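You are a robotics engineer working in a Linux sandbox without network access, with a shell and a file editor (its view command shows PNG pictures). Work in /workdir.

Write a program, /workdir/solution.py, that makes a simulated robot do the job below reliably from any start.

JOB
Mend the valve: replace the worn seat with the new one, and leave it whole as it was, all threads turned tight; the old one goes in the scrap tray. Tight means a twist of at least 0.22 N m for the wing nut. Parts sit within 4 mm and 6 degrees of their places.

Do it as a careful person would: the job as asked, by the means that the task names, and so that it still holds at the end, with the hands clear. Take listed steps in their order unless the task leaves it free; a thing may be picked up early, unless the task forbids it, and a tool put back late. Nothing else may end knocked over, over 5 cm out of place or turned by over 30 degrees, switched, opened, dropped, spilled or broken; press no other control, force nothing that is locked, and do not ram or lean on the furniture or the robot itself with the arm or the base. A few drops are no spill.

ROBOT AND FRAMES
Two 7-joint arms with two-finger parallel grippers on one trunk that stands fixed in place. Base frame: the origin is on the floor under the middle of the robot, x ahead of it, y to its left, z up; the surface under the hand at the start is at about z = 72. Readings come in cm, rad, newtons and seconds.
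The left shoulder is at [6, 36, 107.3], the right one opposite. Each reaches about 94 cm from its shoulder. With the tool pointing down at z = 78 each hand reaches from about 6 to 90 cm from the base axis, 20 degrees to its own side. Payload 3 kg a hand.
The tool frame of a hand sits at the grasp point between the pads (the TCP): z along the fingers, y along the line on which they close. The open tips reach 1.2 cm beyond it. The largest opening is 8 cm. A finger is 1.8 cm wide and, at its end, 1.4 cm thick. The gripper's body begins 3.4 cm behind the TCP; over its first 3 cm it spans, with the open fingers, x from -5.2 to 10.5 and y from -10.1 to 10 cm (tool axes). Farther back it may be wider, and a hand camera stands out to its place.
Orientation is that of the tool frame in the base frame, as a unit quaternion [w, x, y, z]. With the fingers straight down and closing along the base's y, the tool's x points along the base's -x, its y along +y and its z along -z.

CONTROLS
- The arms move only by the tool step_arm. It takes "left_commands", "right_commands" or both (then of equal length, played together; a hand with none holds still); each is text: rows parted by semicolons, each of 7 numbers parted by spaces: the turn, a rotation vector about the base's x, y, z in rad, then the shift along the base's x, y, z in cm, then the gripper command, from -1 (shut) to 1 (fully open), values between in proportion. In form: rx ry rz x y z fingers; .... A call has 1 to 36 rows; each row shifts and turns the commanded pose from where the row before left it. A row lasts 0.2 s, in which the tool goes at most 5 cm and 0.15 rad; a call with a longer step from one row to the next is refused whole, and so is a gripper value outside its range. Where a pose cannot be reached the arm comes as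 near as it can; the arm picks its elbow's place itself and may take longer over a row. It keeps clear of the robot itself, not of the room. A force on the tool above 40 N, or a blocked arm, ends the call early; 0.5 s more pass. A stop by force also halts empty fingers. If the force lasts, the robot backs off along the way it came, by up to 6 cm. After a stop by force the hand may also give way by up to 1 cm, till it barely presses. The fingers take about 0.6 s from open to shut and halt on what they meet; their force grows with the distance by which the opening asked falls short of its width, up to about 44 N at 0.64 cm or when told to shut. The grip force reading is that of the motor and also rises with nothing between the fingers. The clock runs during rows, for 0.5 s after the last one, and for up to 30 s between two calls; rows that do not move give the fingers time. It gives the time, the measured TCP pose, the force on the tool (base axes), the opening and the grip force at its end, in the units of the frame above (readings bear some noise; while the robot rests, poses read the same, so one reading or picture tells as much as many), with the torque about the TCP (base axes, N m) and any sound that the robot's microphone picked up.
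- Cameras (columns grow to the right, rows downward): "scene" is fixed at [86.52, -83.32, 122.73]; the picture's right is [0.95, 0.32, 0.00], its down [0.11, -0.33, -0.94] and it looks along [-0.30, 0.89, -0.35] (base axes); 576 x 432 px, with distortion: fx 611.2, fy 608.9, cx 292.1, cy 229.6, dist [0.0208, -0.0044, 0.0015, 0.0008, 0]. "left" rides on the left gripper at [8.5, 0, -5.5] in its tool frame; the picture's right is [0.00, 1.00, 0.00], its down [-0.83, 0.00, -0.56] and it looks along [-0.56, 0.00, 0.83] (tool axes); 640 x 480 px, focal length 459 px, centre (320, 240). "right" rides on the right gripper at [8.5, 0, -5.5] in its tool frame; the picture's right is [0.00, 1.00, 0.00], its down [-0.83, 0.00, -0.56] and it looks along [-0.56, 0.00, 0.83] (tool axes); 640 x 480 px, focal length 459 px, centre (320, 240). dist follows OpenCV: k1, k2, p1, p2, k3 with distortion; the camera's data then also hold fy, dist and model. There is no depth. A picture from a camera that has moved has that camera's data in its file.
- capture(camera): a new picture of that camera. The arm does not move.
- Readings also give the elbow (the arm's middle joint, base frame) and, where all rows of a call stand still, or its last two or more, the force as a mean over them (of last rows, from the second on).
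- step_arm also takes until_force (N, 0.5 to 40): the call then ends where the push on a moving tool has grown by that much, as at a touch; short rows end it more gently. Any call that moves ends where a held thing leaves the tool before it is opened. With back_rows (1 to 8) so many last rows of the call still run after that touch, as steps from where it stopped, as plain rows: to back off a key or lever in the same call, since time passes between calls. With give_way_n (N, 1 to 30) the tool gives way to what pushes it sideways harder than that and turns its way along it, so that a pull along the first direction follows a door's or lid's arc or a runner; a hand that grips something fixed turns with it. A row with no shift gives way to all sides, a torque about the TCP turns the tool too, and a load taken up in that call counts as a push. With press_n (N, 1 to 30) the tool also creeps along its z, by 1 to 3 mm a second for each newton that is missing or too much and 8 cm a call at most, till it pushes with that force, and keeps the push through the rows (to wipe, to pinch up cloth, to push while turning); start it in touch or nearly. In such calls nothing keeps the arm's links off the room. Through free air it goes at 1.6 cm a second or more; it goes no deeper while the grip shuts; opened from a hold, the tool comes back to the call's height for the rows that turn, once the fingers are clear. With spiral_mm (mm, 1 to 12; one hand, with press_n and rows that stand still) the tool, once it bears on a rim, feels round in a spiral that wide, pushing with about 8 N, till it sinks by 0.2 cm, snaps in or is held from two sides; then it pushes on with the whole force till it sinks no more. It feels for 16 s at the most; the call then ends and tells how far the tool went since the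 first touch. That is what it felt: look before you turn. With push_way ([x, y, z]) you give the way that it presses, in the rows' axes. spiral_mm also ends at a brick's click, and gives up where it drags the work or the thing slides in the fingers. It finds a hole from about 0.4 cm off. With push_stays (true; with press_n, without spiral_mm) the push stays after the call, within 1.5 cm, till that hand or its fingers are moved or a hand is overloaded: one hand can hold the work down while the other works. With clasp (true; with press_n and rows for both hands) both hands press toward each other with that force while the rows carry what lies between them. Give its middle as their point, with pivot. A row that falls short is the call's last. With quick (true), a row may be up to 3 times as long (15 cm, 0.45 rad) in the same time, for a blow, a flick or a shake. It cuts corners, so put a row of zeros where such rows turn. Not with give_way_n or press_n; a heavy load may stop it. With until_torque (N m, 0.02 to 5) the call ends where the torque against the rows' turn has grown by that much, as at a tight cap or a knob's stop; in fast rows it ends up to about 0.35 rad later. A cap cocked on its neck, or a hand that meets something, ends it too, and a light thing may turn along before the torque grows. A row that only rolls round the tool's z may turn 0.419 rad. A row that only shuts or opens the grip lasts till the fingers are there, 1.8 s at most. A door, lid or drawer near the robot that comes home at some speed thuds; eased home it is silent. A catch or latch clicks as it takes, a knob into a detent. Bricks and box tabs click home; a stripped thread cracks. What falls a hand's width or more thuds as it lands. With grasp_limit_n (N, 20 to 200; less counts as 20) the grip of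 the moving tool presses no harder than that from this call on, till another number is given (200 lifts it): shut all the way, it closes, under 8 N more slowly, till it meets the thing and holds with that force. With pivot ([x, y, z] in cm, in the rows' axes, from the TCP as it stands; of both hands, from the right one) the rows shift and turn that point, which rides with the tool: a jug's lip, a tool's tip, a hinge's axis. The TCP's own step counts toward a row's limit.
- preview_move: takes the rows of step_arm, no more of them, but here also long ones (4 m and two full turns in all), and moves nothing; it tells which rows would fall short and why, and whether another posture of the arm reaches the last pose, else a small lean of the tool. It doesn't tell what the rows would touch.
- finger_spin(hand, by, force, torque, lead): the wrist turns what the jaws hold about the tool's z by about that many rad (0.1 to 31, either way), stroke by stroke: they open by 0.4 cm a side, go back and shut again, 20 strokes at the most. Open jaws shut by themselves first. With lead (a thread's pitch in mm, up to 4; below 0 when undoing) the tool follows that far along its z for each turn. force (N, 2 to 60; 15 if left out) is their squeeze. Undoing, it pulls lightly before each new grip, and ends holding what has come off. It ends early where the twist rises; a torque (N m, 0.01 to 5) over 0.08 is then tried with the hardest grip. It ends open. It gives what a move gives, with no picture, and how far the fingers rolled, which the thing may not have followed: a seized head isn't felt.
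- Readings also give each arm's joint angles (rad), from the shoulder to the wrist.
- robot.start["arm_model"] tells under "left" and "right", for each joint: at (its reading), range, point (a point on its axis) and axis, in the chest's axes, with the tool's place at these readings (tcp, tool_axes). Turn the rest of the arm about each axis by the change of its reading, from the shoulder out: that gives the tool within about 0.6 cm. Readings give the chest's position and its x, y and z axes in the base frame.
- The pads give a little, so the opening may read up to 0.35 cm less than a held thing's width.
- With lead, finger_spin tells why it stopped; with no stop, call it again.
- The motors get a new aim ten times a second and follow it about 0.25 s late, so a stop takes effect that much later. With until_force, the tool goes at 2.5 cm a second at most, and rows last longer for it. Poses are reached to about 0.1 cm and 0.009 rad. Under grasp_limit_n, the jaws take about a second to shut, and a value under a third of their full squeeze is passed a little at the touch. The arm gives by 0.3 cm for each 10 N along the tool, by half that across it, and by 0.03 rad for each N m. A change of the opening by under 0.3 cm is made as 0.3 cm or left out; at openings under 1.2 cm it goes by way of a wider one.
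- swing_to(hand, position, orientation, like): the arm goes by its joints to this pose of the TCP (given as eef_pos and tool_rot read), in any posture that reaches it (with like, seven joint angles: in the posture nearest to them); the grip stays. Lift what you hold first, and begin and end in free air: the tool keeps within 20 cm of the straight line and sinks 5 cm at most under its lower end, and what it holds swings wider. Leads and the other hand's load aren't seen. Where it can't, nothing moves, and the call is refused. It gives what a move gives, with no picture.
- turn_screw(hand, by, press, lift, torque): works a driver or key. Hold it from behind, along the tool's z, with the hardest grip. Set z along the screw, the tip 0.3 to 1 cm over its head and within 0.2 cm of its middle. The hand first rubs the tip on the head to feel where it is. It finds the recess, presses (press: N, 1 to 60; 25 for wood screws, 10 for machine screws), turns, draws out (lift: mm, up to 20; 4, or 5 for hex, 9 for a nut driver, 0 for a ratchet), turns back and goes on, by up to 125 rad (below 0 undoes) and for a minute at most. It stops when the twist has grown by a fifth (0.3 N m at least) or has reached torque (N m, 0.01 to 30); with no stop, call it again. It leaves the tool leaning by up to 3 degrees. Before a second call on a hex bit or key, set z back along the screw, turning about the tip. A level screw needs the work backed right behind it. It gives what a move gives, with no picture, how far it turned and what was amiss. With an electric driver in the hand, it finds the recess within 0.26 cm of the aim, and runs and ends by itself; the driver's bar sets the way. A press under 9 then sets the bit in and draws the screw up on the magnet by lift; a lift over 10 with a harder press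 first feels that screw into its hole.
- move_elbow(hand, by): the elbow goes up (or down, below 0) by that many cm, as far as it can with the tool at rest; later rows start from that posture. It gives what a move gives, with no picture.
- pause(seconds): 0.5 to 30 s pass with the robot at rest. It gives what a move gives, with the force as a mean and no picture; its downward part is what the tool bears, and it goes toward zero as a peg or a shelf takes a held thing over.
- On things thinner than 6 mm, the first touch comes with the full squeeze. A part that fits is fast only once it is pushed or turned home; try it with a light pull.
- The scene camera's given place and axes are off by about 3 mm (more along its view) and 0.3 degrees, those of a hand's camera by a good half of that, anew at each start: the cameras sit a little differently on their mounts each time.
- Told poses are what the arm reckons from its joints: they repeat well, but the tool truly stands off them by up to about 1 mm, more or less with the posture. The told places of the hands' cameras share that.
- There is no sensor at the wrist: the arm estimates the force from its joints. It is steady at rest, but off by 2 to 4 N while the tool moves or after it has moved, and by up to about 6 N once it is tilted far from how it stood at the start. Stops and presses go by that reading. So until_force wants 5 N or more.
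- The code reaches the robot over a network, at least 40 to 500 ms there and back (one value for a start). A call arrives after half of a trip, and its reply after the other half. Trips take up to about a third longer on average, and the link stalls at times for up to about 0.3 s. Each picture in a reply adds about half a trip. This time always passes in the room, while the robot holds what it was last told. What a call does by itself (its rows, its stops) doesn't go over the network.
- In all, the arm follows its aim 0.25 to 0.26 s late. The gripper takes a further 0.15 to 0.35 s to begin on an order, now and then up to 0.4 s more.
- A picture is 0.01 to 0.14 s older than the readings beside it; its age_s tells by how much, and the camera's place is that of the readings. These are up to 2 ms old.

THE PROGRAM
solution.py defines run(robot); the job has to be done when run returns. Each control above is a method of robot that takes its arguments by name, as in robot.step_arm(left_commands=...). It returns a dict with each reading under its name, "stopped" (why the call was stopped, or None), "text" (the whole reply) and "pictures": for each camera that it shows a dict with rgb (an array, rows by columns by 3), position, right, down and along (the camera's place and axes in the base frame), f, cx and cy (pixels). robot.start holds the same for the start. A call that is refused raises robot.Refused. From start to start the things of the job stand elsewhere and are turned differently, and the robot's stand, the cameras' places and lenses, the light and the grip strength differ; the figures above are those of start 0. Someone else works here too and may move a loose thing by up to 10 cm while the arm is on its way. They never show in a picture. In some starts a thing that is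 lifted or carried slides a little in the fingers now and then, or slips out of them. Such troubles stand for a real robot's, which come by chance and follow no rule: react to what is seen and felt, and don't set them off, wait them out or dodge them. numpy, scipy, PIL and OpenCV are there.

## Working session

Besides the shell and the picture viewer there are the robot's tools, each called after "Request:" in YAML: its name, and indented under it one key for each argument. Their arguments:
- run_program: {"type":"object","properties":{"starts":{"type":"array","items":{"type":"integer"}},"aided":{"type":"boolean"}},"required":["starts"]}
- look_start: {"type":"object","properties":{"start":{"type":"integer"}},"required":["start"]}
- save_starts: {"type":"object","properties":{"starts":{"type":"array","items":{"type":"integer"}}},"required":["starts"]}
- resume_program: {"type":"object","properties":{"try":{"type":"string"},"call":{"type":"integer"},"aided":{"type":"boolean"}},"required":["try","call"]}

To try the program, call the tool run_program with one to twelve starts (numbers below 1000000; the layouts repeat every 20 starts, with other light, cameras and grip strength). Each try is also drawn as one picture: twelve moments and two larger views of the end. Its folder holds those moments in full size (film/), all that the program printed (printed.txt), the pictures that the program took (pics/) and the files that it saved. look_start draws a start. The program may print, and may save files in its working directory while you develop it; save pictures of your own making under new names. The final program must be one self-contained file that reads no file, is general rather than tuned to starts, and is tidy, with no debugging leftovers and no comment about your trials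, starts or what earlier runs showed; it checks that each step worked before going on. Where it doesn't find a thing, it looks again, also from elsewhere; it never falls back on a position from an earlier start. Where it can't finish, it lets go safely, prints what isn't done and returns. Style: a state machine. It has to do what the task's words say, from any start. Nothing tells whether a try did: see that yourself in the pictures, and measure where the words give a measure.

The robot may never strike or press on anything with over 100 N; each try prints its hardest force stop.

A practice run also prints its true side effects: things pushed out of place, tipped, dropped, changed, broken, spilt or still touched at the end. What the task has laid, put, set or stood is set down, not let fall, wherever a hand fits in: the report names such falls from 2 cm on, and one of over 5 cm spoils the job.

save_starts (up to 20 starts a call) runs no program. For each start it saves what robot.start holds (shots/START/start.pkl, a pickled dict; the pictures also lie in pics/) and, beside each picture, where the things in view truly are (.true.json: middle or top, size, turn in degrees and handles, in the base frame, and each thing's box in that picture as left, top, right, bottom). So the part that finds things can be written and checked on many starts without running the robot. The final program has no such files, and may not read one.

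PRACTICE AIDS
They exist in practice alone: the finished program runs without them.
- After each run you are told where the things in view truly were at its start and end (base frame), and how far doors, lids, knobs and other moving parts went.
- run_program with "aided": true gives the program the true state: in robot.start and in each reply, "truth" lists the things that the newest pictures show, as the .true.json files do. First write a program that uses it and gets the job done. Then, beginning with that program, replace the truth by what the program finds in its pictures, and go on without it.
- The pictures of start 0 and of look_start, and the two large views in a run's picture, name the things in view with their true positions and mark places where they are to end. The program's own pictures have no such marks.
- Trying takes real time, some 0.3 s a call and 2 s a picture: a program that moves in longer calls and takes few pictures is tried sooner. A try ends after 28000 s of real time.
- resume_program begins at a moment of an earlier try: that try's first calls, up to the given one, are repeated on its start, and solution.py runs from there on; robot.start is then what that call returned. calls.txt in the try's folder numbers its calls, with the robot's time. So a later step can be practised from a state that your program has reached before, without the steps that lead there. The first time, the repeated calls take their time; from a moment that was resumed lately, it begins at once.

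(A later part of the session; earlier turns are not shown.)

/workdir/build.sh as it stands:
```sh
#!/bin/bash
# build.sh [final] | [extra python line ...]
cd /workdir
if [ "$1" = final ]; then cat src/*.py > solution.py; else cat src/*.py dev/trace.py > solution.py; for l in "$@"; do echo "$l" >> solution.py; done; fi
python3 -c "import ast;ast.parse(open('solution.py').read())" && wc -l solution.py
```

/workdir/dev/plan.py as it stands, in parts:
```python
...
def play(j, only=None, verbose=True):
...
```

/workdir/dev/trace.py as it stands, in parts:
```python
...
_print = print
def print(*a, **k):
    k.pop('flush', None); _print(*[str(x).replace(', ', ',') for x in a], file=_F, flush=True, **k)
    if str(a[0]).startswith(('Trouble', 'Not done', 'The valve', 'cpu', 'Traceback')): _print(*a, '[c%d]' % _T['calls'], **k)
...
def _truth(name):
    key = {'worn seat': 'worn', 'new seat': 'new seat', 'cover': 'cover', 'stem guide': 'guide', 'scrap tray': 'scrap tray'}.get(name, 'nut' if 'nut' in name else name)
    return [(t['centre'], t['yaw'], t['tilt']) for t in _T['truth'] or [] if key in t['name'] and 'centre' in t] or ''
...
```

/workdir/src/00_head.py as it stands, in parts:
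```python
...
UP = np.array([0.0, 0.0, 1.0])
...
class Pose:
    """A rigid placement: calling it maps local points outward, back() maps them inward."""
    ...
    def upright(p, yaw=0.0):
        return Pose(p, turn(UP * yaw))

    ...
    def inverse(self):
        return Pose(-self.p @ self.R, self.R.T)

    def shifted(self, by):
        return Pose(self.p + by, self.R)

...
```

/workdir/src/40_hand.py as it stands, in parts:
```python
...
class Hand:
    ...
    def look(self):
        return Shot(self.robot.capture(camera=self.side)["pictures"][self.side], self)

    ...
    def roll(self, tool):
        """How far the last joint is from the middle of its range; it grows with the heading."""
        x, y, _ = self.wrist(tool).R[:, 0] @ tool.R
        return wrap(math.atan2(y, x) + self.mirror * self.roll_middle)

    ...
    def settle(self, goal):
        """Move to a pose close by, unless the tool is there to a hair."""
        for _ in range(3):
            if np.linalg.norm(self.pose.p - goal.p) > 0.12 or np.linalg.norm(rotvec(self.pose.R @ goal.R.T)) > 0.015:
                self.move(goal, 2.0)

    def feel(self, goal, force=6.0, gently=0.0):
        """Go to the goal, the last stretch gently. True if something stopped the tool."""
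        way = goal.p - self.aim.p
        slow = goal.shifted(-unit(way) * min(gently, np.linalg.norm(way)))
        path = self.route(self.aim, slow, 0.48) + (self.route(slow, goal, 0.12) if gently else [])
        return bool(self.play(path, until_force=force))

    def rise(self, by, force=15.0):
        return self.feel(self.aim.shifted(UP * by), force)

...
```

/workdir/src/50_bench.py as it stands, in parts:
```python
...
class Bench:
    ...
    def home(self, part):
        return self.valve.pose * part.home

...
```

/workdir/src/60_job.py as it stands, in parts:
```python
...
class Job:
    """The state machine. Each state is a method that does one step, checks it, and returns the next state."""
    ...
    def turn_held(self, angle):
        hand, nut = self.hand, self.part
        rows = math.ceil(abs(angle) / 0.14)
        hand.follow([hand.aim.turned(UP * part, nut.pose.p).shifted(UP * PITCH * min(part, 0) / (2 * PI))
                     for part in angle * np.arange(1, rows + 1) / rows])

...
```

```bash
cd /workdir; ls -la --time-style=full-iso runs/013_start*/trace.txt runs/013_start*/pics/000_left.png; awk '/locate worn seat/{f=1} f' runs/013_start0/trace.txt | cut -c1-150 | grep -v '^== .* \(choose\|grasp\|lift\|carry\|release\)' | head -215
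```

```text
-rw-r--r-- 1 agent agent 386713 1970-01-01 00:00:00.000000000 +0000 runs/013_start0/pics/000_left.png
-rw-r--r-- 1 agent agent  46718 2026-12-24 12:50:22.654378343 +0000 runs/013_start0/trace.txt
-rw-r--r-- 1 agent agent 412247 1970-01-01 00:00:00.000000000 +0000 runs/013_start15/pics/000_left.png
-rw-r--r-- 1 agent agent  48110 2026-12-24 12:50:23.025134592 +0000 runs/013_start15/trace.txt
-rw-r--r-- 1 agent agent 402380 1970-01-01 00:00:00.000000000 +0000 runs/013_start9/pics/000_left.png
-rw-r--r-- 1 agent agent  16423 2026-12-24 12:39:31.385107107 +0000 runs/013_start9/trace.txt
== c169 t389 locate worn seat tray
      c170 t393 r n14  p[67.17,-14.75,84.9] err[0.04,0.14,-0.03] roll1.85 w5.52 F[1,-1,1] M0.18
    sight c171 worn seat 0.85 [67.14,-14.87,76.52] yaw-45 tilt0.1 d[0.01,0.02,0.01] [([67.1,-14.8,77.3],-45.0,0)]
      c172 t394 r n1  p[67.2,-14.9,84.92] err[0.06,-0.03,-0.02] roll1.85 w5.52 F[1,0,0] M0.15
      c173 t398 r n15 f8 p[67.15,-14.89,77.9] err[0.01,-0.02,-0.04] roll1.85 w5.52 F[-1,-1,0] M0.20
      c174 t400 r n2  p[67.16,-14.89,77.9] err[0.02,-0.02,-0.04] roll1.85 w4.09 F[-1,-1,0] M0.20
      c175 t402 r n6 f30 p[67.17,-14.9,80.44] err[0.03,-0.03,0.0] roll1.85 w4.09 F[1,0,-2] M-0.06
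      c176 t406 r n16  p[51.68,7.01,82.78] err[-0.0,0.04,-0.07] roll1.09 w4.09 F[1,-1,1] M0.05
    hold c177 worn seat 0.78 [-0.02,0.03,1.35] d[0.01,0.03,-0.03] rot[0.0,0.1,-0.2] [([51.6,7.1,82.2],-64.0,0)]
    sight c177 scrap tray 0.86 [51.61,6.91,72.06] yaw116 tilt0.0 d[-0.06,-0.07,-0.01] [([51.5,7.0,73.2],-64.0,0)]
      c178 t407 r n1  p[51.69,7.0,82.8] err[-0.0,-0.0,-0.02] roll1.08 w4.09 F[1,-1,0] M0.06
== c178 t407 set_down worn seat tray
      c179 t413 r n31 f6 p[51.72,7.04,73.8] err[0.03,0.04,0.0] roll1.08 w4.09 F[0,-1,1] M0.13 STOP
      c180 t415 r n2  p[51.72,7.04,73.8] err[0.03,0.04,0.0] roll1.08 w5.49 F[0,-1,1] M0.14
      c181 t416 r n5 f15 p[51.71,6.99,75.86] err[0.02,-0.01,0.06] roll1.08 w5.49 F[1,-1,-1] M0.01
      c182 t418 r n2  p[51.72,6.95,80.78] err[0.03,-0.05,-0.02] roll1.08 w5.49 F[1,-1,-1] M-0.01
    sight c183 worn seat 0.83 [51.7,7.0,72.45] yaw-65 tilt0.0 d[0.01,-0.02,-0.01] [([51.7,7.1,73.2],-65.0,0)]
== c183 t418 locate new seat valve
      c184 t420 r n5  p[56.32,-5.68,80.55] err[-0.01,0.04,0.06] roll1.64 w5.49 F[0,0,1] M0.10
    sight c185 new seat 0.92 [56.41,-5.7,72.05] yaw0 tilt0.0 d[0.07,0.02,-0.02] [([56.4,-5.6,72.8],-79.0,0)]
      c186 t421 r n1  p[56.48,-5.69,80.49] err[0.07,0.01,0.02] roll1.64 w5.49 F[0,0,0] M-0.05
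      c187 t425 r n15 f8 p[56.43,-5.66,73.39] err[0.02,0.04,-0.08] roll1.64 w5.49 F[1,0,1] M0.05
      c188 t427 r n2  p[56.43,-5.66,73.4] err[0.02,0.04,-0.07] roll1.64 w4.03 F[1,0,1] M0.05
      c189 t429 r n6 f30 p[56.44,-5.69,75.92] err[0.03,0.01,-0.05] roll1.64 w4.03 F[0,-1,-2] M0.11
      c190 t432 r n12  p[67.2,-14.82,84.84] err[0.05,0.07,-0.02] roll1.76 w4.00 F[-1,0,0] M0.03
    hold c191 new seat 0.86 [-0.01,0.07,1.37] d[0.01,0.08,0.03] rot[-0.1,0.1,-0.3] [([67.1,-14.8,84.2],-92.0,0)]
      c192 t433 r n1  p[67.19,-14.84,84.81] err[0.03,-0.02,-0.07] roll1.77 w4.00 F[-1,0,0] M0.02
== c192 t433 fit new seat valve
      c193 t436 r n8 f8 p[67.21,-14.84,81.09] err[0.05,-0.02,0.01] roll1.76 w4.00 F[0,0,1] M0.10
      c194 t440 r n18 f6 p[67.2,-14.82,77.92] err[0.04,-0.0,-0.0] roll1.76 w4.00 F[0,-1,2] M0.16 STOP
      c195 t441 r n5  p[67.22,-14.81,77.91] err[0.06,0.01,0.35] roll1.75 w4.00 F[-2,-2,8] M0.12
      c196 t442 r n1  p[67.19,-14.82,77.92] err[0.03,-0.0,0.01] roll1.75 w4.00 F[1,0,1] M0.17
      c197 t443 r n2  p[67.19,-14.81,77.92] err[0.03,0.01,0.01] roll1.75 w5.49 F[1,0,0] M0.18
      c198 t445 r n5 f15 p[67.22,-14.89,79.91] err[0.06,-0.07,0.0] roll1.76 w5.49 F[0,-1,-1] M-0.01
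      c199 t446 r n2  p[67.2,-14.87,84.91] err[0.04,-0.05,0.0] roll1.75 w5.49 F[1,-1,-1] M-0.03
    sight c200 new seat 0.94 [67.18,-14.85,76.51] yaw-5 tilt0.2 d[0.03,0.04,-0.0] [([67.1,-14.8,77.3],-92.0,0)]
== c200 t446 locate poppet valve
      c201 t450 r n14  p[69.88,-42.54,83.66] err[0.02,0.0,0.0] roll1.76 w2.60 F[1,0,0] M0.26
    sight c202 poppet 0.89 [69.87,-42.56,72.05] yaw-65 tilt0.0 d[0.0,-0.02,-0.01] [([69.8,-42.5,75.2],-65.0,0)]
      c203 t452 r n1  p[69.86,-42.52,83.67] err[-0.01,0.04,0.02] roll1.76 w2.60 F[1,0,0] M0.29
      c204 t456 r n15 f8 p[69.84,-42.59,76.62] err[-0.03,-0.03,-0.03] roll1.76 w2.60 F[1,0,0] M-0.04
      c205 t457 r n2  p[69.86,-42.58,76.65] err[-0.01,-0.02,-0.0] roll1.76 w1.12 F[1,0,0] M0.08
      c206 t459 r n6 f30 p[69.9,-42.57,79.13] err[0.03,-0.01,-0.02] roll1.76 w1.12 F[0,0,-2] M-0.01
      c207 t463 r n17  p[67.17,-14.87,88.86] err[0.03,0.02,-0.05] roll1.85 w1.12 F[0,0,-2] M-0.03
    hold c208 poppet 0.84 [-0.07,0.06,4.66] d[-0.08,0.08,0.06] rot[-0.2,-0.1,-0.1] [([67.1,-14.8,87.4],-35.0,0)]
      c209 t464 r n1  p[67.18,-14.92,88.94] err[-0.03,-0.08,-0.03] roll1.85 w1.12 F[1,0,-1] M-0.09
== c209 t464 fit poppet valve
      c210 t466 r n8 f8 p[67.21,-14.73,85.19] err[-0.0,0.11,0.02] roll1.84 w1.12 F[0,0,0] M0.20
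      c211 t470 r n18 f6 p[67.25,-14.83,81.97] err[0.04,-0.0,0.0] roll1.85 w1.12 F[-1,1,2] M0.10 STOP
      c212 t472 r n5  p[67.27,-14.81,81.96] err[0.06,0.02,0.35] roll1.85 w1.12 F[-3,0,8] M0.07
      c213 t473 r n1  p[67.18,-14.84,81.96] err[-0.03,-0.01,0.0] roll1.85 w1.12 F[0,0,3] M0.05
      c214 t474 r n2  p[67.29,-14.8,81.95] err[0.08,0.03,-0.01] roll1.85 w2.54 F[0,0,2] M0.04
      c215 t476 r n5 f15 p[67.2,-14.81,83.96] err[-0.01,0.02,0.0] roll1.85 w2.54 F[0,0,-2] M-0.05
      c216 t477 r n2  p[67.22,-14.86,88.89] err[0.01,-0.03,-0.07] roll1.85 w2.54 F[1,-1,0] M0.01
    sight c217 poppet 0.91 [67.22,-14.86,77.31] yaw-35 tilt0.3 d[0.14,0.01,-0.0] [([67.2,-14.8,80.5],-35.0,0)]
== c217 t477 locate barrel valve
      c218 t480 r n9  p[43.37,-11.83,83.57] err[-0.02,-0.08,-0.05] roll1.78 w6.85 F[2,-1,1] M0.18
    sight c219 barrel 0.90 [43.41,-11.74,71.99] yaw-35 tilt0.0 d[0.01,0.0,-0.02] [([43.4,-11.7,74.5],-35.0,0)]
      c220 t482 r n1  p[43.35,-11.7,83.61] err[-0.06,0.04,0.02] roll1.78 w6.85 F[2,-1,1] M0.02
      c221 t485 r n15 f8 p[43.39,-11.73,76.61] err[-0.02,0.01,0.02] roll1.78 w6.85 F[0,0,1] M0.22
      c222 t487 r n2  p[43.38,-11.73,76.61] err[-0.03,0.01,0.02] roll1.78 w5.49 F[0,-1,1] M0.15
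      c223 t489 r n6 f30 p[43.37,-11.75,79.08] err[-0.04,-0.01,-0.01] roll1.79 w5.49 F[0,-1,-2] M0.11
      c224 t493 r n16  p[67.11,-14.84,88.18] err[0.0,0.04,0.05] roll1.85 w5.46 F[0,-1,-1] M0.00
    hold c225 barrel 0.89 [-0.03,0.06,4.86] d[-0.05,0.06,0.24] rot[-0.1,0.3,0.3] [([67.1,-14.8,85.8],-44.0,0)]
      c226 t495 r n1  p[67.19,-14.84,88.32] err[-0.0,0.0,-0.05] roll1.86 w5.46 F[0,0,-3] M0.12
== c226 t495 fit barrel valve
      c227 t497 r n8 f8 p[67.16,-14.81,84.61] err[-0.03,0.03,0.04] roll1.86 w5.46 F[1,-1,0] M0.20
      c228 t501 r n18 f6 p[67.29,-14.78,81.39] err[0.1,0.06,0.0] roll1.86 w5.46 F[0,0,1] M0.11 STOP
      c229 t503 r n5  p[67.19,-14.79,81.37] err[-0.0,0.05,0.34] roll1.86 w5.46 F[-1,-1,7] M0.04
      c230 t504 r n1  p[67.19,-14.79,81.38] err[-0.0,0.05,0.01] roll1.86 w5.46 F[1,0,1] M0.07
      c231 t505 r n2  p[67.19,-14.79,81.37] err[-0.0,0.05,0.0] roll1.86 w6.88 F[1,0,0] M0.06
      c232 t507 r n5 f15 p[67.18,-14.8,83.3] err[-0.01,0.04,-0.07] roll1.86 w6.88 F[0,0,0] M0.09
      c233 t508 r n2  p[67.13,-14.74,88.36] err[-0.06,0.1,-0.01] roll1.86 w6.88 F[1,0,-2] M-0.07
    sight c234 barrel 0.85 [67.16,-14.87,76.49] yaw-45 tilt0.3 d[0.04,-0.03,-0.02] [([67.1,-14.8,79.0],-44.0,0)]
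== c234 t508 locate stem guide valve
      c235 t511 r n7  p[63.56,-34.05,80.89] err[-0.04,0.01,0.0] roll1.80 w6.88 F[2,0,0] M-0.03
    sight c236 stem guide 0.84 [63.59,-34.05,71.99] yaw-68 tilt0.0 d[-0.01,0.01,-0.03] [([63.6,-34.0,73.0],-65.0,0)]
      c237 t512 r n1  p[63.57,-34.06,80.89] err[-0.02,-0.01,0.03] roll1.80 w6.88 F[2,0,0] M-0.03
      c238 t516 r n15 f8 p[63.62,-34.11,73.72] err[0.03,-0.06,-0.14] roll1.80 w6.88 F[1,-1,1] M0.09
      c239 t518 r n2  p[63.62,-34.08,73.73] err[0.03,-0.03,-0.13] roll1.80 w5.52 F[1,0,1] M0.02
      c240 t520 r n6 f30 p[63.56,-34.12,76.27] err[-0.03,-0.07,-0.09] roll1.80 w5.52 F[0,-1,-3] M0.01
      c241 t523 r n15  p[67.18,-14.89,89.7] err[0.01,0.0,-0.05] roll1.89 w5.52 F[0,-1,-1] M0.09
    hold c242 stem guide 0.85 [-0.1,0.05,1.73] d[-0.07,0.05,-0.01] rot[-0.2,0.5,-3.1] [([67.1,-14.8,89.0],-43.0,0)]
      c243 t525 r n1  p[67.26,-14.85,89.74] err[0.0,0.01,0.0] roll1.84 w5.52 F[0,-1,-1] M0.05
== c243 t525 fit stem guide valve
      c244 t527 r n8 f8 p[67.3,-14.82,85.88] err[0.04,0.04,-0.06] roll1.84 w5.52 F[1,-1,0] M0.05
      c245 t531 r n17 f6 p[67.27,-14.84,82.73] err[0.01,0.02,-0.0] roll1.84 w5.52 F[1,-1,0] M0.16 STOP
      c246 t533 r n5  p[67.29,-14.83,82.73] err[0.03,0.03,0.36] roll1.84 w5.52 F[-1,-2,6] M0.15
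      c247 t534 r n1  p[67.29,-14.83,82.73] err[0.03,0.03,0.0] roll1.84 w5.52 F[1,-1,0] M0.15
      c248 t535 r n2  p[67.29,-14.83,82.73] err[0.03,0.03,0.0] roll1.84 w6.94 F[1,-1,-1] M0.14
      c249 t537 r n5 f15 p[67.24,-14.87,84.72] err[-0.02,-0.01,-0.01] roll1.84 w6.94 F[1,-1,-1] M-0.01
      c250 t538 r n2  p[67.27,-14.89,89.69] err[0.01,-0.03,-0.04] roll1.84 w6.94 F[1,-1,0] M0.02
    sight c251 stem guide 0.81 [67.25,-14.88,80.99] yaw-45 tilt0.5 d[0.08,-0.02,-0.02] [([67.2,-14.8,82.0],-46.0,0)]
== c251 t538 locate cover valve
      c252 t540 r n8  p[79.48,-30.73,82.59] err[0.03,0.06,0.08] roll1.51 w4.93 F[0,-1,0] M0.13
    sight c253 cover 0.92 [79.42,-30.8,72.0] yaw45 tilt0.0 d[-0.03,-0.01,-0.01] [([79.4,-30.7,74.6],45.0,0)]
      c254 t542 r n1  p[79.34,-30.83,82.51] err[-0.08,-0.03,0.01] roll1.50 w4.93 F[1,-1,0] M0.02
      c255 t546 r n15 f8 p[79.35,-30.84,75.43] err[-0.07,-0.04,-0.07] roll1.50 w4.93 F[1,0,2] M0.16
      c256 t547 r n2  p[79.34,-30.84,75.41] err[-0.08,-0.04,-0.09] roll1.50 w3.50 F[0,0,2] M0.13
      c257 t549 r n6 f30 p[79.37,-30.87,78.0] err[-0.05,-0.07,0.0] roll1.50 w3.50 F[0,-1,-3] M0.01
      ! 258 ['stopped in row 4 (right hand): the held thing left the tool; the commanded pose is now the measured one']
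      c259 t552 r n20  p[79.37,-30.78,88.51] err[-0.05,0.02,0.01] roll1.50 w0.00 F[-1,0,0] M0.11
Trouble: the cover slipped out of the fingers.
== c259 t552 draw_back cover valve
      c260 t555 r n9 f15 p[79.33,-30.83,92.5] err[-0.09,-0.03,0.0] roll1.50 w0.00 F[1,0,0] M0.09
      c261 t556 r n2  p[79.33,-30.82,92.48] err[-0.09,-0.02,-0.02] roll1.50 w7.97 F[0,0,0] M0.08
== c261 t556 seek cover valve
      c262 t558 r n2  p[80.07,-31.63,90.9] err[-0.06,-0.08,-0.03] roll1.47 w7.97 F[1,0,1] M0.06
    search c263 1 shots 0.90 [79.62,-30.8,71.99] yaw45 tilt0.0
== c263 t558 locate cover valve
      c264 t560 r n3  p[79.55,-30.8,82.55] err[-0.07,0.0,0.06] roll1.49 w4.87 F[0,0,0] M0.13
    sight c265 cover 0.92 [79.6,-30.79,72.0] yaw45 tilt0.0 d[-0.02,0.02,0.0] [([79.6,-30.7,74.6],45.0,0)]
      c266 t562 r n1  p[79.56,-30.83,82.46] err[-0.04,-0.04,-0.04] roll1.49 w4.87 F[0,-1,0] M0.12
      c267 t566 r n15 f8 p[79.57,-30.74,75.37] err[-0.03,0.05,-0.13] roll1.49 w4.87 F[0,-1,1] M0.06
      c268 t568 r n2  p[79.54,-30.75,75.36] err[-0.06,0.04,-0.14] roll1.49 w3.50 F[0,-1,0] M0.02
      c269 t570 r n6 f30 p[79.55,-30.78,77.87] err[-0.05,0.01,-0.13] roll1.49 w3.50 F[0,0,-3] M0.13
      c270 t575 r n20  p[67.1,-14.8,92.65] err[-0.08,0.04,-0.02] roll-0.34 w3.47 F[0,0,0] M0.12
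    hold c271 cover 0.80 [-0.1,-0.03,3.38] d[-0.17,-0.04,0.02] rot[0.2,-0.9,-0.2] [([67.1,-14.7,91.9],-45.0,0)]
      c272 t576 r n1  p[67.02,-14.88,92.65] err[-0.06,0.02,-0.04] roll-0.34 w3.47 F[0,1,-1] M-0.05
== c272 t576 fit cover valve
      c273 t578 r n8 f8 p[67.04,-14.91,88.85] err[-0.04,-0.01,-0.04] roll-0.34 w3.47 F[1,0,0] M0.04
      c274 t582 r n17 f6 p[67.09,-14.85,85.71] err[0.02,0.05,0.0] roll-0.34 w3.47 F[0,0,-1] M0.21 STOP
      c275 t584 r n5  p[67.1,-14.83,85.69] err[0.03,0.07,0.34] roll-0.34 w3.47 F[-1,-1,6] M0.21
      c276 t585 r n1  p[67.07,-14.85,85.7] err[-0.0,0.05,0.01] roll-0.34 w3.47 F[0,0,1] M0.17
      c277 t586 r n2  p[67.06,-14.85,85.7] err[-0.01,0.05,0.01] roll-0.34 w4.87 F[0,0,1] M0.18
      c278 t588 r n5 f15 p[67.05,-14.9,87.64] err[-0.02,0.0,-0.05] roll-0.34 w4.87 F[1,-1,-1] M0.04
      c279 t589 r n2  p[67.05,-14.9,92.69] err[-0.02,0.0,0.0] roll-0.34 w4.87 F[1,-1,0] M0.17
    sight c280 cover 0.90 [67.08,-14.91,82.3] yaw-45 tilt0.1 d[-0.04,-0.07,-0.01] [([67.1,-14.8,84.9],-45.0,0)]
== c280 t589 locate first wing nut valve
      c281 t592 r n7  p[50.98,-19.26,80.48] err[-0.01,0.03,-0.03] roll-1.30 w3.07 F[2,-1,0] M0.00
    sight c282 first wing nut 0.66 [50.99,-19.24,72.05] yaw-8 tilt0.0 d[0.0,0.05,-0.0] [([51.0,-19.2,73.2],-8.0,0),([57.2,-25.7,73.2],3.0,0)]
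      c283 t593 r n1  p[50.98,-19.22,80.49] err[-0.01,0.02,-0.01] roll-1.29 w3.07 F[1,-2,0] M0.06
      c284 t597 r n15 f8 p[50.96,-19.24,73.43] err[-0.03,0.0,-0.07] roll-1.29 w3.07 F[1,-1,2] M0.20
      c285 t598 r n2  p[50.95,-19.25,73.42] err[-0.04,-0.01,-0.08] roll-1.29 w1.71 F[1,-1,2] M0.20
      c286 t600 r n6 f30 p[50.95,-19.25,75.96] err[-0.04,-0.01,-0.04] roll-1.29 w1.71 F[1,-1,-1] M0.02
      c287 t608 r n35  p[62.41,-10.15,92.18] err[-0.09,0.06,0.0] roll2.18 w1.67 F[0,-2,0] M0.08
    hold c288 first wing nut 0.68 [-0.02,0.06,1.47] d[0.02,0.06,0.11] rot[0.5,-0.5,-8.9] [([62.5,-10.1,92.0],-157.0,0),([57.2,-25.7,73.2],3.0,0)]
      c289 t610 r n2  p[62.4,-10.15,92.31] err[-0.07,-0.01,0.03] roll2.03 w1.67 F[0,0,0] M0.04
== c289 t610 fit first wing nut valve
      c290 t613 r n8 f8 p[62.38,-10.16,88.46] err[-0.09,-0.02,-0.02] roll2.02 w1.67 F[1,0,1] M0.17
      c291 t616 r n17 f6 p[62.47,-10.11,85.33] err[0.01,0.04,0.0] roll2.02 w1.61 F[0,0,0] M0.09 STOP
== c291 t616 start_thread first wing nut valve
      c292 t617 r n1  p[62.47,-10.11,85.33] err[0.01,0.04,0.12] roll2.02 w1.58 F[-1,-1,2] M0.08
      c293 t624 r n31  p[62.4,-10.1,85.26] err[-0.04,0.1,0.14] roll-2.30 w1.58 F[-4,-2,0] M0.03
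      c294 t625 r n2  p[62.4,-10.1,85.26] err[-0.02,0.05,-0.33] roll-2.30 w1.58 F[2,0,-12] M0.00
      c295 t626 r n1  p[62.4,-10.1,85.26] err[-0.02,0.05,0.07] roll-2.30 w1.58 F[-2,-2,-4] M0.00
== c295 t626 screw_down first wing nut valve
      c296 t630 r n15  p[62.48,-10.22,85.18] err[0.01,-0.0,-0.01] roll0.84 w1.61 F[-1,-1,1] M0.08
      c297 t632 r n8 t0.45 p[62.39,-10.1,85.12] err[-0.07,0.12,-0.01] roll-1.97 w1.61 F[-3,-1,2] M0.17
      c298 t637 r n15  p[62.49,-10.21,85.17] err[0.02,0.01,0.04] roll1.17 w1.61 F[1,1,1] M0.07
      c299 t640 r n9 t0.45 p[62.37,-10.1,85.12] err[-0.09,0.12,0.03] roll-1.98 w1.61 F[-5,-2,2] M0.16
      c300 t645 r n15  p[62.49,-10.22,85.08] err[0.02,-0.0,0.01] roll1.17 w1.61 F[-4,-2,3] M0.03
      c301 t647 r n9 t0.45 p[62.39,-10.09,85.04] err[-0.07,0.12,0.03] roll-1.98 w1.61 F[-4,-2,3] M0.16
      c302 t652 r n15  p[62.5,-10.25,84.97] err[0.03,-0.03,-0.04] roll1.17 w1.61 F[0,-2,0] M0.07
      c303 t654 r n9 t0.45 p[62.32,-10.06,84.9] err[-0.13,0.14,-0.03] roll-1.98 w1.61 F[-3,0,0] M0.10
      c304 t659 r n15  p[62.51,-10.19,84.89] err[0.04,0.03,-0.06] roll1.17 w1.61 F[-1,-4,1] M0.10
      c305 t661 r n9 t0.45 p[62.37,-10.06,84.85] err[-0.08,0.17,-0.01] roll-1.98 w1.58 F[-4,-1,2] M0.21
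      c306 t666 r n15  p[62.47,-10.19,84.83] err[0.0,0.03,-0.05] roll1.17 w1.61 F[1,-2,2] M0.07
      c307 t669 r n9 t0.45 p[62.42,-10.11,84.79] err[-0.05,0.12,-0.0] roll-1.98 w1.61 F[-5,0,3] M0.14
      c308 t674 r n15  p[62.44,-10.18,84.72] err[-0.03,0.04,-0.1] roll1.17 w1.61 F[1,-1,1] M0.22
      c309 t676 r n9 t0.45 p[62.41,-10.15,84.67] err[-0.07,0.08,-0.04] roll-1.98 w1.61 F[-3,0,2] M0.06
      c310 t678 r n2  p[62.45,-10.24,84.68] err[-0.03,-0.01,-0.03] roll-1.97 w3.10 F[0,0,1] M0.13
      c311 t679 r n5 f15 p[62.51,-10.28,86.7] err[0.03,-0.05,-0.01] roll-1.97 w3.10 F[0,-1,-1] M-0.01
      c312 t680 r n2  p[62.51,-10.28,91.63] err[0.03,-0.05,-0.08] roll-1.97 w3.10 F[1,-1,0] M0.10
== c312 t680 locate second wing nut valve
      c313 t684 r n13  p[57.19,-25.75,80.55] err[0.01,0.01,0.04] roll-0.95 w3.10 F[1,0,1] M0.05
    sight c314 second wing nut 0.70 [57.18,-25.74,72.06] yaw3 tilt0.0 d[-0.01,0.02,-0.01] [([62.4,-10.1,84.6],157.0,0),([57.2,-25.7,73.2],3.0,0)]
      c315 t685 r n1  p[57.2,-25.72,80.5] err[0.02,0.02,-0.01] roll-0.94 w3.10 F[1,0,0] M0.21
      c316 t689 r n15 f8 p[57.16,-25.7,73.44] err[-0.02,0.04,-0.07] roll-0.94 w3.10 F[0,-1,1] M0.21
      c317 t690 r n2  p[57.16,-25.67,73.45] err[-0.02,0.07,-0.06] roll-0.94 w1.71 F[0,-1,2] M0.14
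      c318 t692 r n6 f30 p[57.11,-25.71,75.93] err[-0.07,0.03,-0.08] roll-0.94 w1.71 F[-1,1,-2] M0.04
      c319 t700 r n32  p[71.83,-19.47,92.2] err[0.02,0.09,-0.0] roll2.20 w1.71 F[1,-2,-1] M0.05
    hold c320 second wing nut 0.72 [0.06,0.07,1.38] d[0.08,0.07,-0.01] rot[0.0,1.0,-1.5] [([62.4,-10.1,84.6],157.0,0),([71.9,-19.5,92.0],-175.0,0)]
      c321 t701 r n1  p[71.84,-19.48,92.15] err[0.08,0.01,-0.04] roll2.17 w1.71 F[1,-1,0] M0.10
== c321 t701 fit second wing nut valve
      c322 t703 r n8 f8 p[71.76,-19.49,88.38] err[0.0,0.0,-0.01] roll2.17 w1.71 F[0,0,1] M0.23
      c323 t707 r n17 f6 p[71.73,-19.47,85.28] err[-0.03,0.02,0.0] roll2.17 w1.71 F[0,0,2] M0.28 STOP
== c323 t707 start_thread second wing nut valve
      c324 t708 r n1  p[71.73,-19.47,85.28] err[-0.03,0.02,0.12] roll2.17 w1.71 F[-1,-1,4] M0.27
      c325 t715 r n32  p[71.75,-19.51,85.23] err[0.02,0.06,0.16] roll-2.31 w1.71 F[6,0,4] M0.24
      c326 t716 r n2  p[71.75,-19.52,85.23] err[0.01,0.02,-0.32] roll-2.31 w1.71 F[9,1,-4] M0.24
      c327 t717 r n1  p[71.75,-19.51,85.23] err[0.01,0.03,0.08] roll-2.31 w1.71 F[7,0,1] M0.25
== c327 t717 screw_down second wing nut valve
      c328 t722 r n15  p[71.78,-19.56,85.19] err[-0.01,-0.0,0.0] roll0.84 w1.71 F[2,0,0] M0.19
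      c329 t724 r n8 t0.45 p[71.72,-19.43,85.15] err[-0.08,0.12,0.02] roll-1.97 w1.71 F[0,3,0] M0.00
      c330 t729 r n15  p[71.79,-19.52,85.18] err[-0.0,0.04,0.05] roll1.17 w1.71 F[3,0,0] M0.13
      c331 t732 r n9 t0.45 p[71.73,-19.44,85.14] err[-0.07,0.13,0.05] roll-1.97 w1.71 F[2,3,1] M0.03
      c332 t736 r n15  p[71.77,-19.54,85.06] err[-0.02,0.02,-0.01] roll1.17 w1.71 F[4,0,0] M0.16
      c333 t739 r n9 t0.45 p[71.72,-19.47,85.04] err[-0.09,0.09,0.04] roll-1.98 w1.71 F[-3,4,2] M0.26
      c334 t744 r n15  p[71.79,-19.55,84.93] err[-0.0,0.01,-0.08] roll1.17 w1.71 F[4,1,1] M0.12
      c335 t746 r n9 t0.45 p[71.72,-19.43,84.92] err[-0.08,0.13,0.01] roll-1.98 w1.71 F[-2,3,0] M0.03
      c336 t751 r n15  p[71.77,-19.55,84.89] err[-0.02,0.01,-0.06] roll1.17 w1.71 F[1,0,0] M0.03
      c337 t754 r n9 t0.45 p[71.72,-19.43,84.86] err[-0.09,0.13,0.0] roll-1.98 w1.71 F[-1,2,0] M0.17
      c338 t758 r n15  p[71.83,-19.58,84.86] err[0.04,-0.02,-0.02] roll1.17 w1.71 F[4,1,1] M0.18
      c339 t761 r n9 t0.45 p[71.68,-19.39,84.79] err[-0.1,0.15,-0.02] roll-1.98 w1.71 F[3,1,1] M0.08
      c340 t766 r n15  p[71.76,-19.52,84.79] err[-0.03,0.04,-0.03] roll1.17 w1.71 F[3,1,0] M-0.02
      c341 t768 r n9 t0.45 p[71.73,-19.47,84.75] err[-0.08,0.1,0.01] roll-1.98 w1.71 F[2,5,1] M0.14
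      c342 t773 r n15  p[71.8,-19.55,84.69] err[0.01,0.01,-0.07] roll1.17 w1.71 F[4,0,0] M0.04
      c343 t776 r n9 t0.45 p[71.7,-19.39,84.65] err[-0.09,0.17,-0.01] roll-1.98 w1.71 F[-2,2,2] M0.09
      c344 t781 r n15  p[71.8,-19.57,84.64] err[0.01,-0.01,-0.06] roll1.17 w1.71 F[3,1,2] M0.12
      c345 t786 r n21 t0.45 p[71.69,-19.41,84.62] err[-0.1,0.14,0.01] roll-1.98 w1.71 F[0,2,-1] M0.05
      c346 t790 r n15  p[71.86,-19.6,84.68] err[0.07,-0.04,0.05] roll1.17 w1.71 F[4,0,0] M0.01
      c347 t795 r n21 t0.45 p[71.66,-19.37,84.65] err[-0.1,0.16,0.06] roll-1.98 w1.71 F[3,3,0] M0.04
      c348 t800 r n15  p[71.78,-19.51,84.68] err[-0.01,0.05,0.11] roll1.17 w1.67 F[4,0,-1] M-0.03
      c349 t805 r n21 t0.45 p[71.75,-19.46,84.64] err[-0.05,0.12,0.08] roll-1.98 w1.67 F[3,1,0] M0.06
      c350 t810 r n15  p[71.76,-19.48,84.66] err[-0.03,0.08,0.1] roll1.17 w1.67 F[5,2,2] M0.05
      c351 t815 r n21 t0.45 p[71.75,-19.5,84.63] err[-0.06,0.09,0.08] roll-1.97 w1.67 F[3,2,1] M0.21
      c352 t820 r n15  p[71.76,-19.52,84.66] err[-0.03,0.04,0.1] roll1.17 w1.67 F[5,0,0] M0.18
      ! 353 ['stopped in row 10 (right hand): the torque grew by the amount asked; the commanded pose is now the measured one']
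      c353 t823 r n21 t0.45 p[71.67,-19.61,84.65] err[-0.14,-0.08,0.07] roll-0.11 w1.64 F[-1,-1,1] M0.18 STOP
      ! 354 ['stopped in row 3 (right hand): the torque grew by the amount asked; the commanded pose is now the measured one']
      c354 t824 r n13 t0.45 p[71.67,-19.59,84.65] err[-0.14,-0.05,0.07] roll-0.31 w1.64 F[0,-1,0] M0.09 STOP
      ! 355 ['stopped in row 2 (right hand): the torque grew by the amount asked; the commanded pose is now the measured one']
      c355 t825 r n12 t0.45 p[71.69,-19.56,84.65] err[-0.12,-0.02,0.07] roll-0.36 w1.61 F[0,-2,0] M0.10 STOP
      ! 356 ['stopped in row 3 (right hand): the torque grew by the amount asked; the commanded pose is now the measured one']
```

```bash
cd /workdir && awk '/c352 /{f=1} f' runs/013_start0/trace.txt | cut -c1-150 | grep -v '^== .* \(choose\|grasp\|lift\|carry\|release\)' | grep -v '  ! ' | head -70; echo; tail -62 runs/013_start15/trace.txt | cut -c1-150 | grep -v '^== .* \(choose\|grasp\|lift\|carry\|release\)' | grep -v '  ! '| head -42
```

```text
      c352 t820 r n15  p[71.76,-19.52,84.66] err[-0.03,0.04,0.1] roll1.17 w1.67 F[5,0,0] M0.18
      c353 t823 r n21 t0.45 p[71.67,-19.61,84.65] err[-0.14,-0.08,0.07] roll-0.11 w1.64 F[-1,-1,1] M0.18 STOP
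      c354 t824 r n13 t0.45 p[71.67,-19.59,84.65] err[-0.14,-0.05,0.07] roll-0.31 w1.64 F[0,-1,0] M0.09 STOP
      c355 t825 r n12 t0.45 p[71.69,-19.56,84.65] err[-0.12,-0.02,0.07] roll-0.36 w1.61 F[0,-2,0] M0.10 STOP
      c356 t826 r n11 t0.45 p[71.72,-19.51,84.66] err[-0.09,0.03,0.08] roll-0.46 w1.61 F[1,-2,-1] M0.24 STOP
      c357 t827 r n11 t0.45 p[71.75,-19.5,84.66] err[-0.07,0.04,0.09] roll-0.59 w1.64 F[1,0,-1] M0.19 STOP
      c358 t828 r n10 t0.45 p[71.77,-19.49,84.66] err[-0.05,0.06,0.09] roll-0.69 w1.64 F[0,1,0] M0.23 STOP
      c359 t830 r n9 t0.45 p[71.77,-19.49,84.67] err[-0.05,0.06,0.1] roll-0.77 w1.64 F[1,0,-1] M0.16 STOP
      c360 t831 r n8 t0.45 p[71.77,-19.5,84.66] err[-0.05,0.05,0.09] roll-0.83 w1.64 F[0,-2,2] M0.40 STOP
      c361 t832 r n2  p[71.76,-19.5,84.67] err[-0.06,0.05,0.1] roll-0.95 w1.71 F[1,-3,0] M1.06
      c362 t833 r n2  p[71.75,-19.49,84.67] err[-0.07,0.06,0.1] roll-0.99 w3.10 F[1,-2,0] M0.13
      c363 t835 r n5 f15 p[71.78,-19.53,86.72] err[-0.04,0.02,0.15] roll-0.98 w3.10 F[0,-2,-2] M0.03
      c364 t836 r n2  p[71.72,-19.56,91.64] err[-0.1,-0.01,0.07] roll-0.99 w3.10 F[0,0,-1] M0.01
== c364 t836 locate first wing nut tight
      c365 t840 r n18  p[62.41,-10.18,91.83] err[-0.06,0.04,0.07] roll1.33 w3.10 F[0,-1,0] M0.01
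    sight c366 first wing nut 0.64 [62.45,-10.23,83.31] yaw158 tilt0.0 d[-0.02,-0.01,0.01] [([62.4,-10.1,84.6],158.0,0),([71.8,-19.5,84.2],-137.0,1)]
      c367 t842 r n2  p[62.43,-10.22,91.79] err[-0.04,-0.0,0.03] roll1.54 w3.10 F[2,0,0] M-0.03
      c368 t846 r n15 f8 p[62.44,-10.16,84.74] err[-0.03,0.06,-0.02] roll1.53 w3.10 F[0,-2,0] M0.16
      c369 t847 r n2  p[62.44,-10.17,84.75] err[-0.03,0.05,-0.01] roll1.53 w1.71 F[-1,-2,1] M0.08
== c369 t847 screw_down first wing nut tight
      c370 t848 r n9 t0.45 p[62.43,-10.17,84.76] err[-0.04,0.05,0.02] roll0.81 w1.61 F[2,1,1] M0.11 STOP
      c371 t850 r n8 t0.45 p[62.43,-10.18,84.76] err[-0.04,0.04,0.02] roll0.52 w1.61 F[0,0,0] M0.13 STOP
      c372 t851 r n7 t0.45 p[62.42,-10.19,84.75] err[-0.05,0.03,0.02] roll0.20 w1.61 F[0,-2,-1] M-0.05 STOP
      c373 t852 r n6 t0.45 p[62.42,-10.19,84.76] err[-0.05,0.03,0.04] roll-0.17 w1.61 F[0,1,0] M0.12 STOP
      c374 t853 r n5 t0.45 p[62.43,-10.17,84.76] err[-0.04,0.05,0.04] roll-0.38 w1.61 F[1,1,0] M0.37 STOP
      c375 t854 r n2  p[62.43,-10.17,84.77] err[-0.04,0.05,0.05] roll-0.52 w1.67 F[0,-1,-1] M0.54
      c376 t855 r n2  p[62.43,-10.17,84.77] err[-0.04,0.05,0.06] roll-0.66 w1.71 F[1,-2,1] M0.67
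      c377 t856 r n2  p[62.43,-10.17,84.76] err[-0.04,0.05,0.05] roll-0.80 w1.71 F[2,-2,0] M1.20
      c378 t858 r n2  p[62.43,-10.16,84.77] err[-0.04,0.06,0.06] roll-0.84 w3.13 F[1,-1,-1] M-0.01
      c379 t860 r n5 f15 p[62.39,-10.19,86.74] err[-0.08,0.03,0.03] roll-0.84 w3.13 F[0,0,-2] M-0.17
      c380 t861 r n2  p[62.43,-10.17,91.74] err[-0.04,0.05,0.03] roll-0.84 w3.13 F[2,0,-1] M0.01
== c380 t861 locate second wing nut tight
      c381 t866 r n21  p[71.87,-19.58,91.58] err[0.08,-0.02,0.02] roll2.19 w3.13 F[0,0,0] M0.06
    sight c382 second wing nut 0.67 [71.89,-19.56,83.1] yaw-133 tilt0.0 d[0.09,-0.01,-0.0] [([62.4,-10.1,84.6],61.0,0),([71.8,-19.5,84.2],-133.0,1)]
== c382 t866 locate second wing nut tight
      c383 t870 r n18  p[71.85,-19.66,91.56] err[0.06,-0.1,0.0] roll-0.21 w3.13 F[1,0,0] M0.08
    sight c384 second wing nut 0.65 [71.79,-19.58,83.04] yaw-132 tilt0.0 d[-0.0,-0.02,-0.07] [([62.4,-10.1,84.6],61.0,0),([71.8,-19.5,84.2],-133.0,1)]
      c385 t872 r n1  p[71.83,-19.59,91.57] err[0.04,-0.03,0.01] roll-0.18 w3.13 F[0,0,-1] M0.08
      c386 t876 r n15 f8 p[71.85,-19.53,84.56] err[0.06,0.03,0.0] roll-0.19 w3.13 F[1,0,1] M0.08
      c387 t877 r n2  p[71.79,-19.49,84.56] err[-0.0,0.07,0.0] roll-0.19 w1.71 F[-3,1,0] M0.14
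== c387 t877 screw_down second wing nut tight
      c388 t879 r n12 t0.45 p[71.79,-19.5,84.58] err[-0.0,0.06,0.03] roll-0.83 w1.67 F[0,1,0] M0.32 STOP
      c389 t880 r n8 t0.45 p[71.8,-19.5,84.58] err[0.01,0.06,0.03] roll-0.84 w1.67 F[0,1,1] M0.14 STOP
      c390 t881 r n8 t0.45 p[71.8,-19.51,84.58] err[0.01,0.05,0.03] roll-0.88 w1.64 F[2,0,1] M0.36 STOP
      c391 t882 r n2  p[71.77,-19.51,84.58] err[-0.02,0.05,0.04] roll-0.99 w1.74 F[1,-1,1] M1.54
      c392 t883 r n2  p[71.77,-19.51,84.59] err[-0.02,0.05,0.05] roll-1.03 w3.13 F[0,0,1] M0.05
      c393 t885 r n5 f15 p[71.74,-19.46,86.55] err[-0.05,0.1,0.01] roll-1.03 w3.13 F[2,-2,-2] M0.06
      c394 t886 r n2  p[71.75,-19.48,91.55] err[-0.04,0.08,0.01] roll-1.04 w3.13 F[0,-1,-1] M0.01
== c394 t886 inspect second wing nut tight
      c395 t888 r n3  p[65.33,-15.08,93.97] err[0.01,-0.04,-0.04] roll-1.04 w7.97 F[1,-2,0] M0.10
      c397 t891 r n11  p[67.02,-16.63,94.04] err[0.05,0.07,0.03] roll0.39 w7.97 F[0,0,-1] M0.09
The valve has its new seat,both nuts are tight,and the worn seat is in the scrap tray.
== c398 t891 finish second wing nut tight
      c399 t893 r n6  p[66.95,-16.72,109.96] err[-0.05,-0.06,-0.04] roll0.39 w7.97 F[0,-1,-1] M0.06
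      c400 t896 r n11  p[40.05,-36.01,109.93] err[0.04,-0.01,-0.07] roll-0.79 w7.97 F[1,-1,0] M0.11
cpu 17 s,clock 896,calls 400,troubles 1

      c371 t841 r n2  p[62.49,-3.06,84.76] err[0.04,0.03,-0.04] roll1.13 w1.71 F[-3,-1,0] M0.16
== c371 t841 screw_down first wing nut tight
      c372 t843 r n8 t0.45 p[62.45,-3.08,84.75] err[-0.0,0.01,-0.03] roll0.40 w1.65 F[-2,-4,0] M0.09 STOP
      c373 t844 r n7 t0.45 p[62.44,-3.05,84.75] err[-0.01,0.04,-0.03] roll-0.00 w1.62 F[-1,-1,0] M0.25 STOP
      c374 t845 r n6 t0.45 p[62.44,-3.05,84.75] err[-0.01,0.04,-0.02] roll-0.36 w1.62 F[-1,0,-2] M0.33 STOP
      c375 t846 r n5 t0.45 p[62.45,-3.03,84.75] err[-0.0,0.06,-0.01] roll-0.71 w1.62 F[-1,1,0] M0.24 STOP
      c376 t847 r n4 t0.45 p[62.48,-3.02,84.75] err[0.03,0.07,-0.01] roll-0.92 w1.68 F[1,-2,-2] M0.38 STOP
      c377 t848 r n2  p[62.46,-3.01,84.75] err[0.01,0.08,-0.0] roll-1.04 w1.85 F[-1,-2,0] M1.44
      c378 t850 r n2  p[62.46,-3.01,84.75] err[0.01,0.08,-0.0] roll-1.09 w3.14 F[-2,-1,-1] M0.15
      c379 t851 r n5 f15 p[62.45,-3.01,86.75] err[-0.0,0.08,-0.0] roll-1.09 w3.14 F[-1,-1,-1] M0.06
      c380 t852 r n2  p[62.45,-3.01,91.78] err[-0.0,0.08,0.03] roll-1.09 w3.14 F[-1,-2,-1] M0.15
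== c380 t852 locate second wing nut tight
      c381 t858 r n25  p[71.7,-12.25,91.54] err[-0.12,0.15,-0.06] roll2.46 w3.14 F[-1,-1,0] M0.22
    sight c382 second wing nut 0.53 [71.9,-12.41,83.18] yaw-111 tilt0.0 d[0.08,-0.01,0.03] [([62.4,-3.0,84.6],56.0,0),([71.8,-12.4,84.3],-111.0,1)]
== c382 t858 locate second wing nut tight
      c383 t863 r n18  p[71.7,-12.25,91.54] err[-0.12,0.15,-0.06] roll0.06 w3.14 F[0,-1,-2] M0.09
    sight c384 second wing nut 0.56 [71.82,-12.42,83.08] yaw-111 tilt0.0 d[0.0,-0.02,-0.07] [([62.4,-3.0,84.6],56.0,0),([71.8,-12.4,84.3],-111.0,1)]
      c385 t864 r n1  p[71.72,-12.36,91.53] err[-0.1,0.04,-0.07] roll0.07 w3.14 F[0,-1,-1] M0.02
      c386 t868 r n15 f8 p[71.75,-12.34,84.59] err[-0.07,0.06,-0.01] roll0.07 w3.14 F[-1,-1,0] M0.13
      c387 t870 r n2  p[71.8,-12.35,84.61] err[-0.02,0.05,0.01] roll0.07 w1.71 F[0,-2,3] M0.10
== c387 t870 screw_down second wing nut tight
      c388 t872 r n14 t0.45 p[71.77,-12.4,84.62] err[-0.05,-0.0,0.03] roll-0.58 w1.71 F[-2,-1,1] M0.32 STOP
      c389 t872 r n10 t0.45 p[71.78,-12.39,84.62] err[-0.04,0.01,0.03] roll-0.61 w1.71 F[-2,-1,1] M0.21 STOP
      c390 t874 r n10 t0.45 p[71.78,-12.39,84.62] err[-0.04,0.01,0.03] roll-0.63 w1.68 F[-2,0,1] M0.25 STOP
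      c391 t875 r n9 t0.45 p[71.78,-12.4,84.62] err[-0.04,-0.0,0.04] roll-0.68 w1.68 F[-2,-1,1] M0.19 STOP
      c392 t876 r n9 t0.45 p[71.79,-12.39,84.62] err[-0.03,0.01,0.04] roll-0.70 w1.68 F[-1,1,-1] M0.09 STOP
      c393 t877 r n9 t0.45 p[71.79,-12.39,84.62] err[-0.03,0.01,0.04] roll-0.72 w1.71 F[-2,0,0] M0.29 STOP
      c394 t878 r n9 t0.45 p[71.8,-12.38,84.62] err[-0.02,0.02,0.04] roll-0.75 w1.68 F[-3,0,1] M0.19 STOP
      c395 t879 r n9 t0.45 p[71.8,-12.39,84.62] err[-0.02,0.01,0.04] roll-0.78 w1.71 F[-1,-1,-1] M0.25 STOP
      c396 t880 r n8 t0.45 p[71.8,-12.39,84.62] err[-0.02,0.01,0.04] roll-0.80 w1.71 F[-1,0,0] M0.20 STOP
      c397 t881 r n8 t0.45 p[71.8,-12.39,84.62] err[-0.02,0.01,0.04] roll-0.82 w1.68 F[-2,-1,0] M0.39 STOP
      c398 t882 r n2  p[71.78,-12.4,84.62] err[-0.04,-0.0,0.04] roll-0.93 w1.79 F[-1,0,0] M1.50
      c399 t883 r n2  p[71.78,-12.4,84.61] err[-0.04,-0.0,0.03] roll-0.98 w3.08 F[-2,0,-1] M0.14
      c400 t885 r n5 f15 p[71.76,-12.34,86.62] err[-0.06,0.06,0.04] roll-0.98 w3.08 F[-3,-1,-2] M0.10
      c401 t886 r n2  p[71.77,-12.43,91.6] err[-0.05,-0.03,0.02] roll-0.98 w3.08 F[-1,0,-2] M0.08
== c401 t886 inspect second wing nut tight
      c402 t887 r n3  p[65.3,-7.91,94.05] err[-0.02,-0.0,0.0] roll-1.14 w7.98 F[-1,0,-1] M0.26
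      c404 t890 r n11  p[66.99,-9.48,94.05] err[0.0,0.08,0.0] roll0.30 w7.98 F[-2,-1,-1] M0.01
The valve has its new seat,both nuts are tight,and the worn seat is in the scrap tray.
== c405 t890 finish second wing nut tight
      c406 t893 r n6  p[66.93,-9.56,110.05] err[-0.06,-0.04,0.05] roll0.29 w7.98 F[0,-1,-2] M0.16
      c407 t896 r n11  p[40.13,-36.01,110.03] err[0.14,-0.01,0.03] roll-0.79 w7.98 F[-1,-1,0] M0.12
```

```bash
cd /workdir && grep -A6 start_thread runs/013_start15/trace.txt | cut -c1-120 | grep -v screw_down | head -16; grep 'hold c.*nut' runs/013_start15/trace.txt | cut -c1-170
cat > dev/res.py <<'E'
import pickle,sys
d=pickle.load(open('runs/%s/log.pkl'%sys.argv[1],'rb'))['states']
c=max(k for k in d if k<=int(sys.argv[2])); print('resume at',c,file=sys.stderr); print('RESUME=%r'%d[c])
E
cat > tmp/exp.py <<'E'
def _exp(self):
    hand, nut = self.hand, self.part
    def tr():
        hand.look(); return _truth('nut')
    def fast():
        start, z = hand.aim, hand.pose.p[2]
        hand.play([start.shifted(UP * 0.45)] * 2); f = hand.pose.p[2] - z < 0.2
        hand.play([start]); return f
    for trial, r0 in enumerate((2.0, 0.3, -0.9, 2.4)):
        _print('trial', trial, 'start roll %.2f' % hand.roll(hand.aim), tr())
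        hand.play([hand.aim.shifted(-UP * 0.12)]); tot = 0
        while hand.roll(hand.aim) > -2.2:
            self.turn_held(-0.4); tot += 0.4
            if fast():
                _print('  fast after %.1f roll %.2f z %.2f' % (tot, hand.roll(hand.aim), hand.pose.p[2]), tr()); break
        else: _print('  not fast after %.1f' % tot, tr())
        tot = 0
        while hand.roll(hand.aim) < 2.3 and fast():
            self.turn_held(0.4); tot += 0.4
        _print('  free after back %.1f roll %.2f' % (tot, hand.roll(hand.aim)), tr())
        hand.rise(1.5)
        nxt = (2.0, 0.3, -0.9, 2.4, 0)[trial + 1]
        self.turn_held(nxt - hand.roll(hand.aim))
        hand.settle((Pose.upright(self.bench.home(nut).p + UP * 2.2, nut.pose.yaw) * hand.hold.inverse()))
        hand.feel(hand.aim.shifted(-UP * 2.1), gently=1.2)
    return None
_exp.__name__ = 'start_thread'
Job.start_thread = _exp
E
./build.sh "$(python3 dev/res.py 013_start0 280)" "$(cat tmp/exp.py)"; sed -n '278,282p' runs/013_start0/calls.txt | cut -c1-100
```

```text
== c296 t619 start_thread first wing nut valve
      c297 t620 r n1  p[62.39,-3.06,85.24] err[-0.03,0.01,0.12] roll2.24 w1.71 F[-1,-1,2] M0.07
      c298 t627 r n33  p[62.46,-3.06,85.16] err[0.04,0.04,0.13] roll-2.29 w1.71 F[-2,0,1] M0.09
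      c299 t628 r n2  p[62.46,-3.06,85.16] err[0.02,0.02,-0.33] roll-2.29 w1.71 F[1,2,-7] M0.10
      c300 t629 r n1  p[62.46,-3.06,85.16] err[0.02,0.02,0.07] roll-2.29 w1.71 F[-2,0,0] M0.10
      c301 t634 r n15  p[62.5,-3.1,85.19] err[0.05,-0.01,-0.04] roll0.85 w1.71 F[-2,0,0] M0.11
--
== c328 t710 start_thread second wing nut valve
      c329 t711 r n1  p[71.7,-12.38,85.22] err[-0.07,-0.02,0.12] roll2.26 w1.71 F[-1,-1,2] M0.18
      c330 t718 r n33  p[71.81,-12.46,85.14] err[0.11,-0.06,0.13] roll-2.30 w1.71 F[2,3,0] M0.22
      c331 t719 r n2  p[71.8,-12.46,85.14] err[0.04,-0.03,-0.33] roll-2.30 w1.71 F[5,4,-8] M0.22
      c332 t720 r n1  p[71.81,-12.46,85.14] err[0.05,-0.03,0.07] roll-2.30 w1.71 F[2,3,-1] M0.22
      c333 t725 r n15  p[71.79,-12.41,85.28] err[-0.03,-0.01,0.05] roll0.84 w1.71 F[1,0,0] M0.16
    hold c59 second wing nut 0.61 [0.1,0.07,1.45] d[0.07,0.06,-0.12] rot[-0.5,0.7,-1.2] [([62.4,-3.0,84.3],-45.0,0),([57.4,-18.4,80.3],8.0,0)]
    hold c107 first wing nut 0.61 [-0.03,0.07,1.46] d[-0.09,0.06,-0.08] rot[-0.5,0.4,21.7] [([61.5,-25.0,80.3],-35.0,0),([57.3,-18.3,73.2],7.0,0)]
    hold c293 first wing nut 0.67 [0.0,0.03,1.3] d[-0.02,0.03,-0.06] rot[0.2,-0.9,-1.4] [([62.6,-3.1,92.0],-155.0,0),([57.3,-18.3,73.2],7.0,0)]
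    hold c325 second wing nut 0.68 [0.05,0.04,1.32] d[0.03,0.04,-0.08] rot[0.3,0.4,-0.5] [([62.4,-3.0,84.6],139.0,0),([71.9,-12.3,92.1],-166.0,0)]
1729 solution.py
278 588.0 s step_arm
279 589.2 s step_arm
280 589.4 s capture
281 591.8 s step_arm
282 592.0 s captureresume at 280
```

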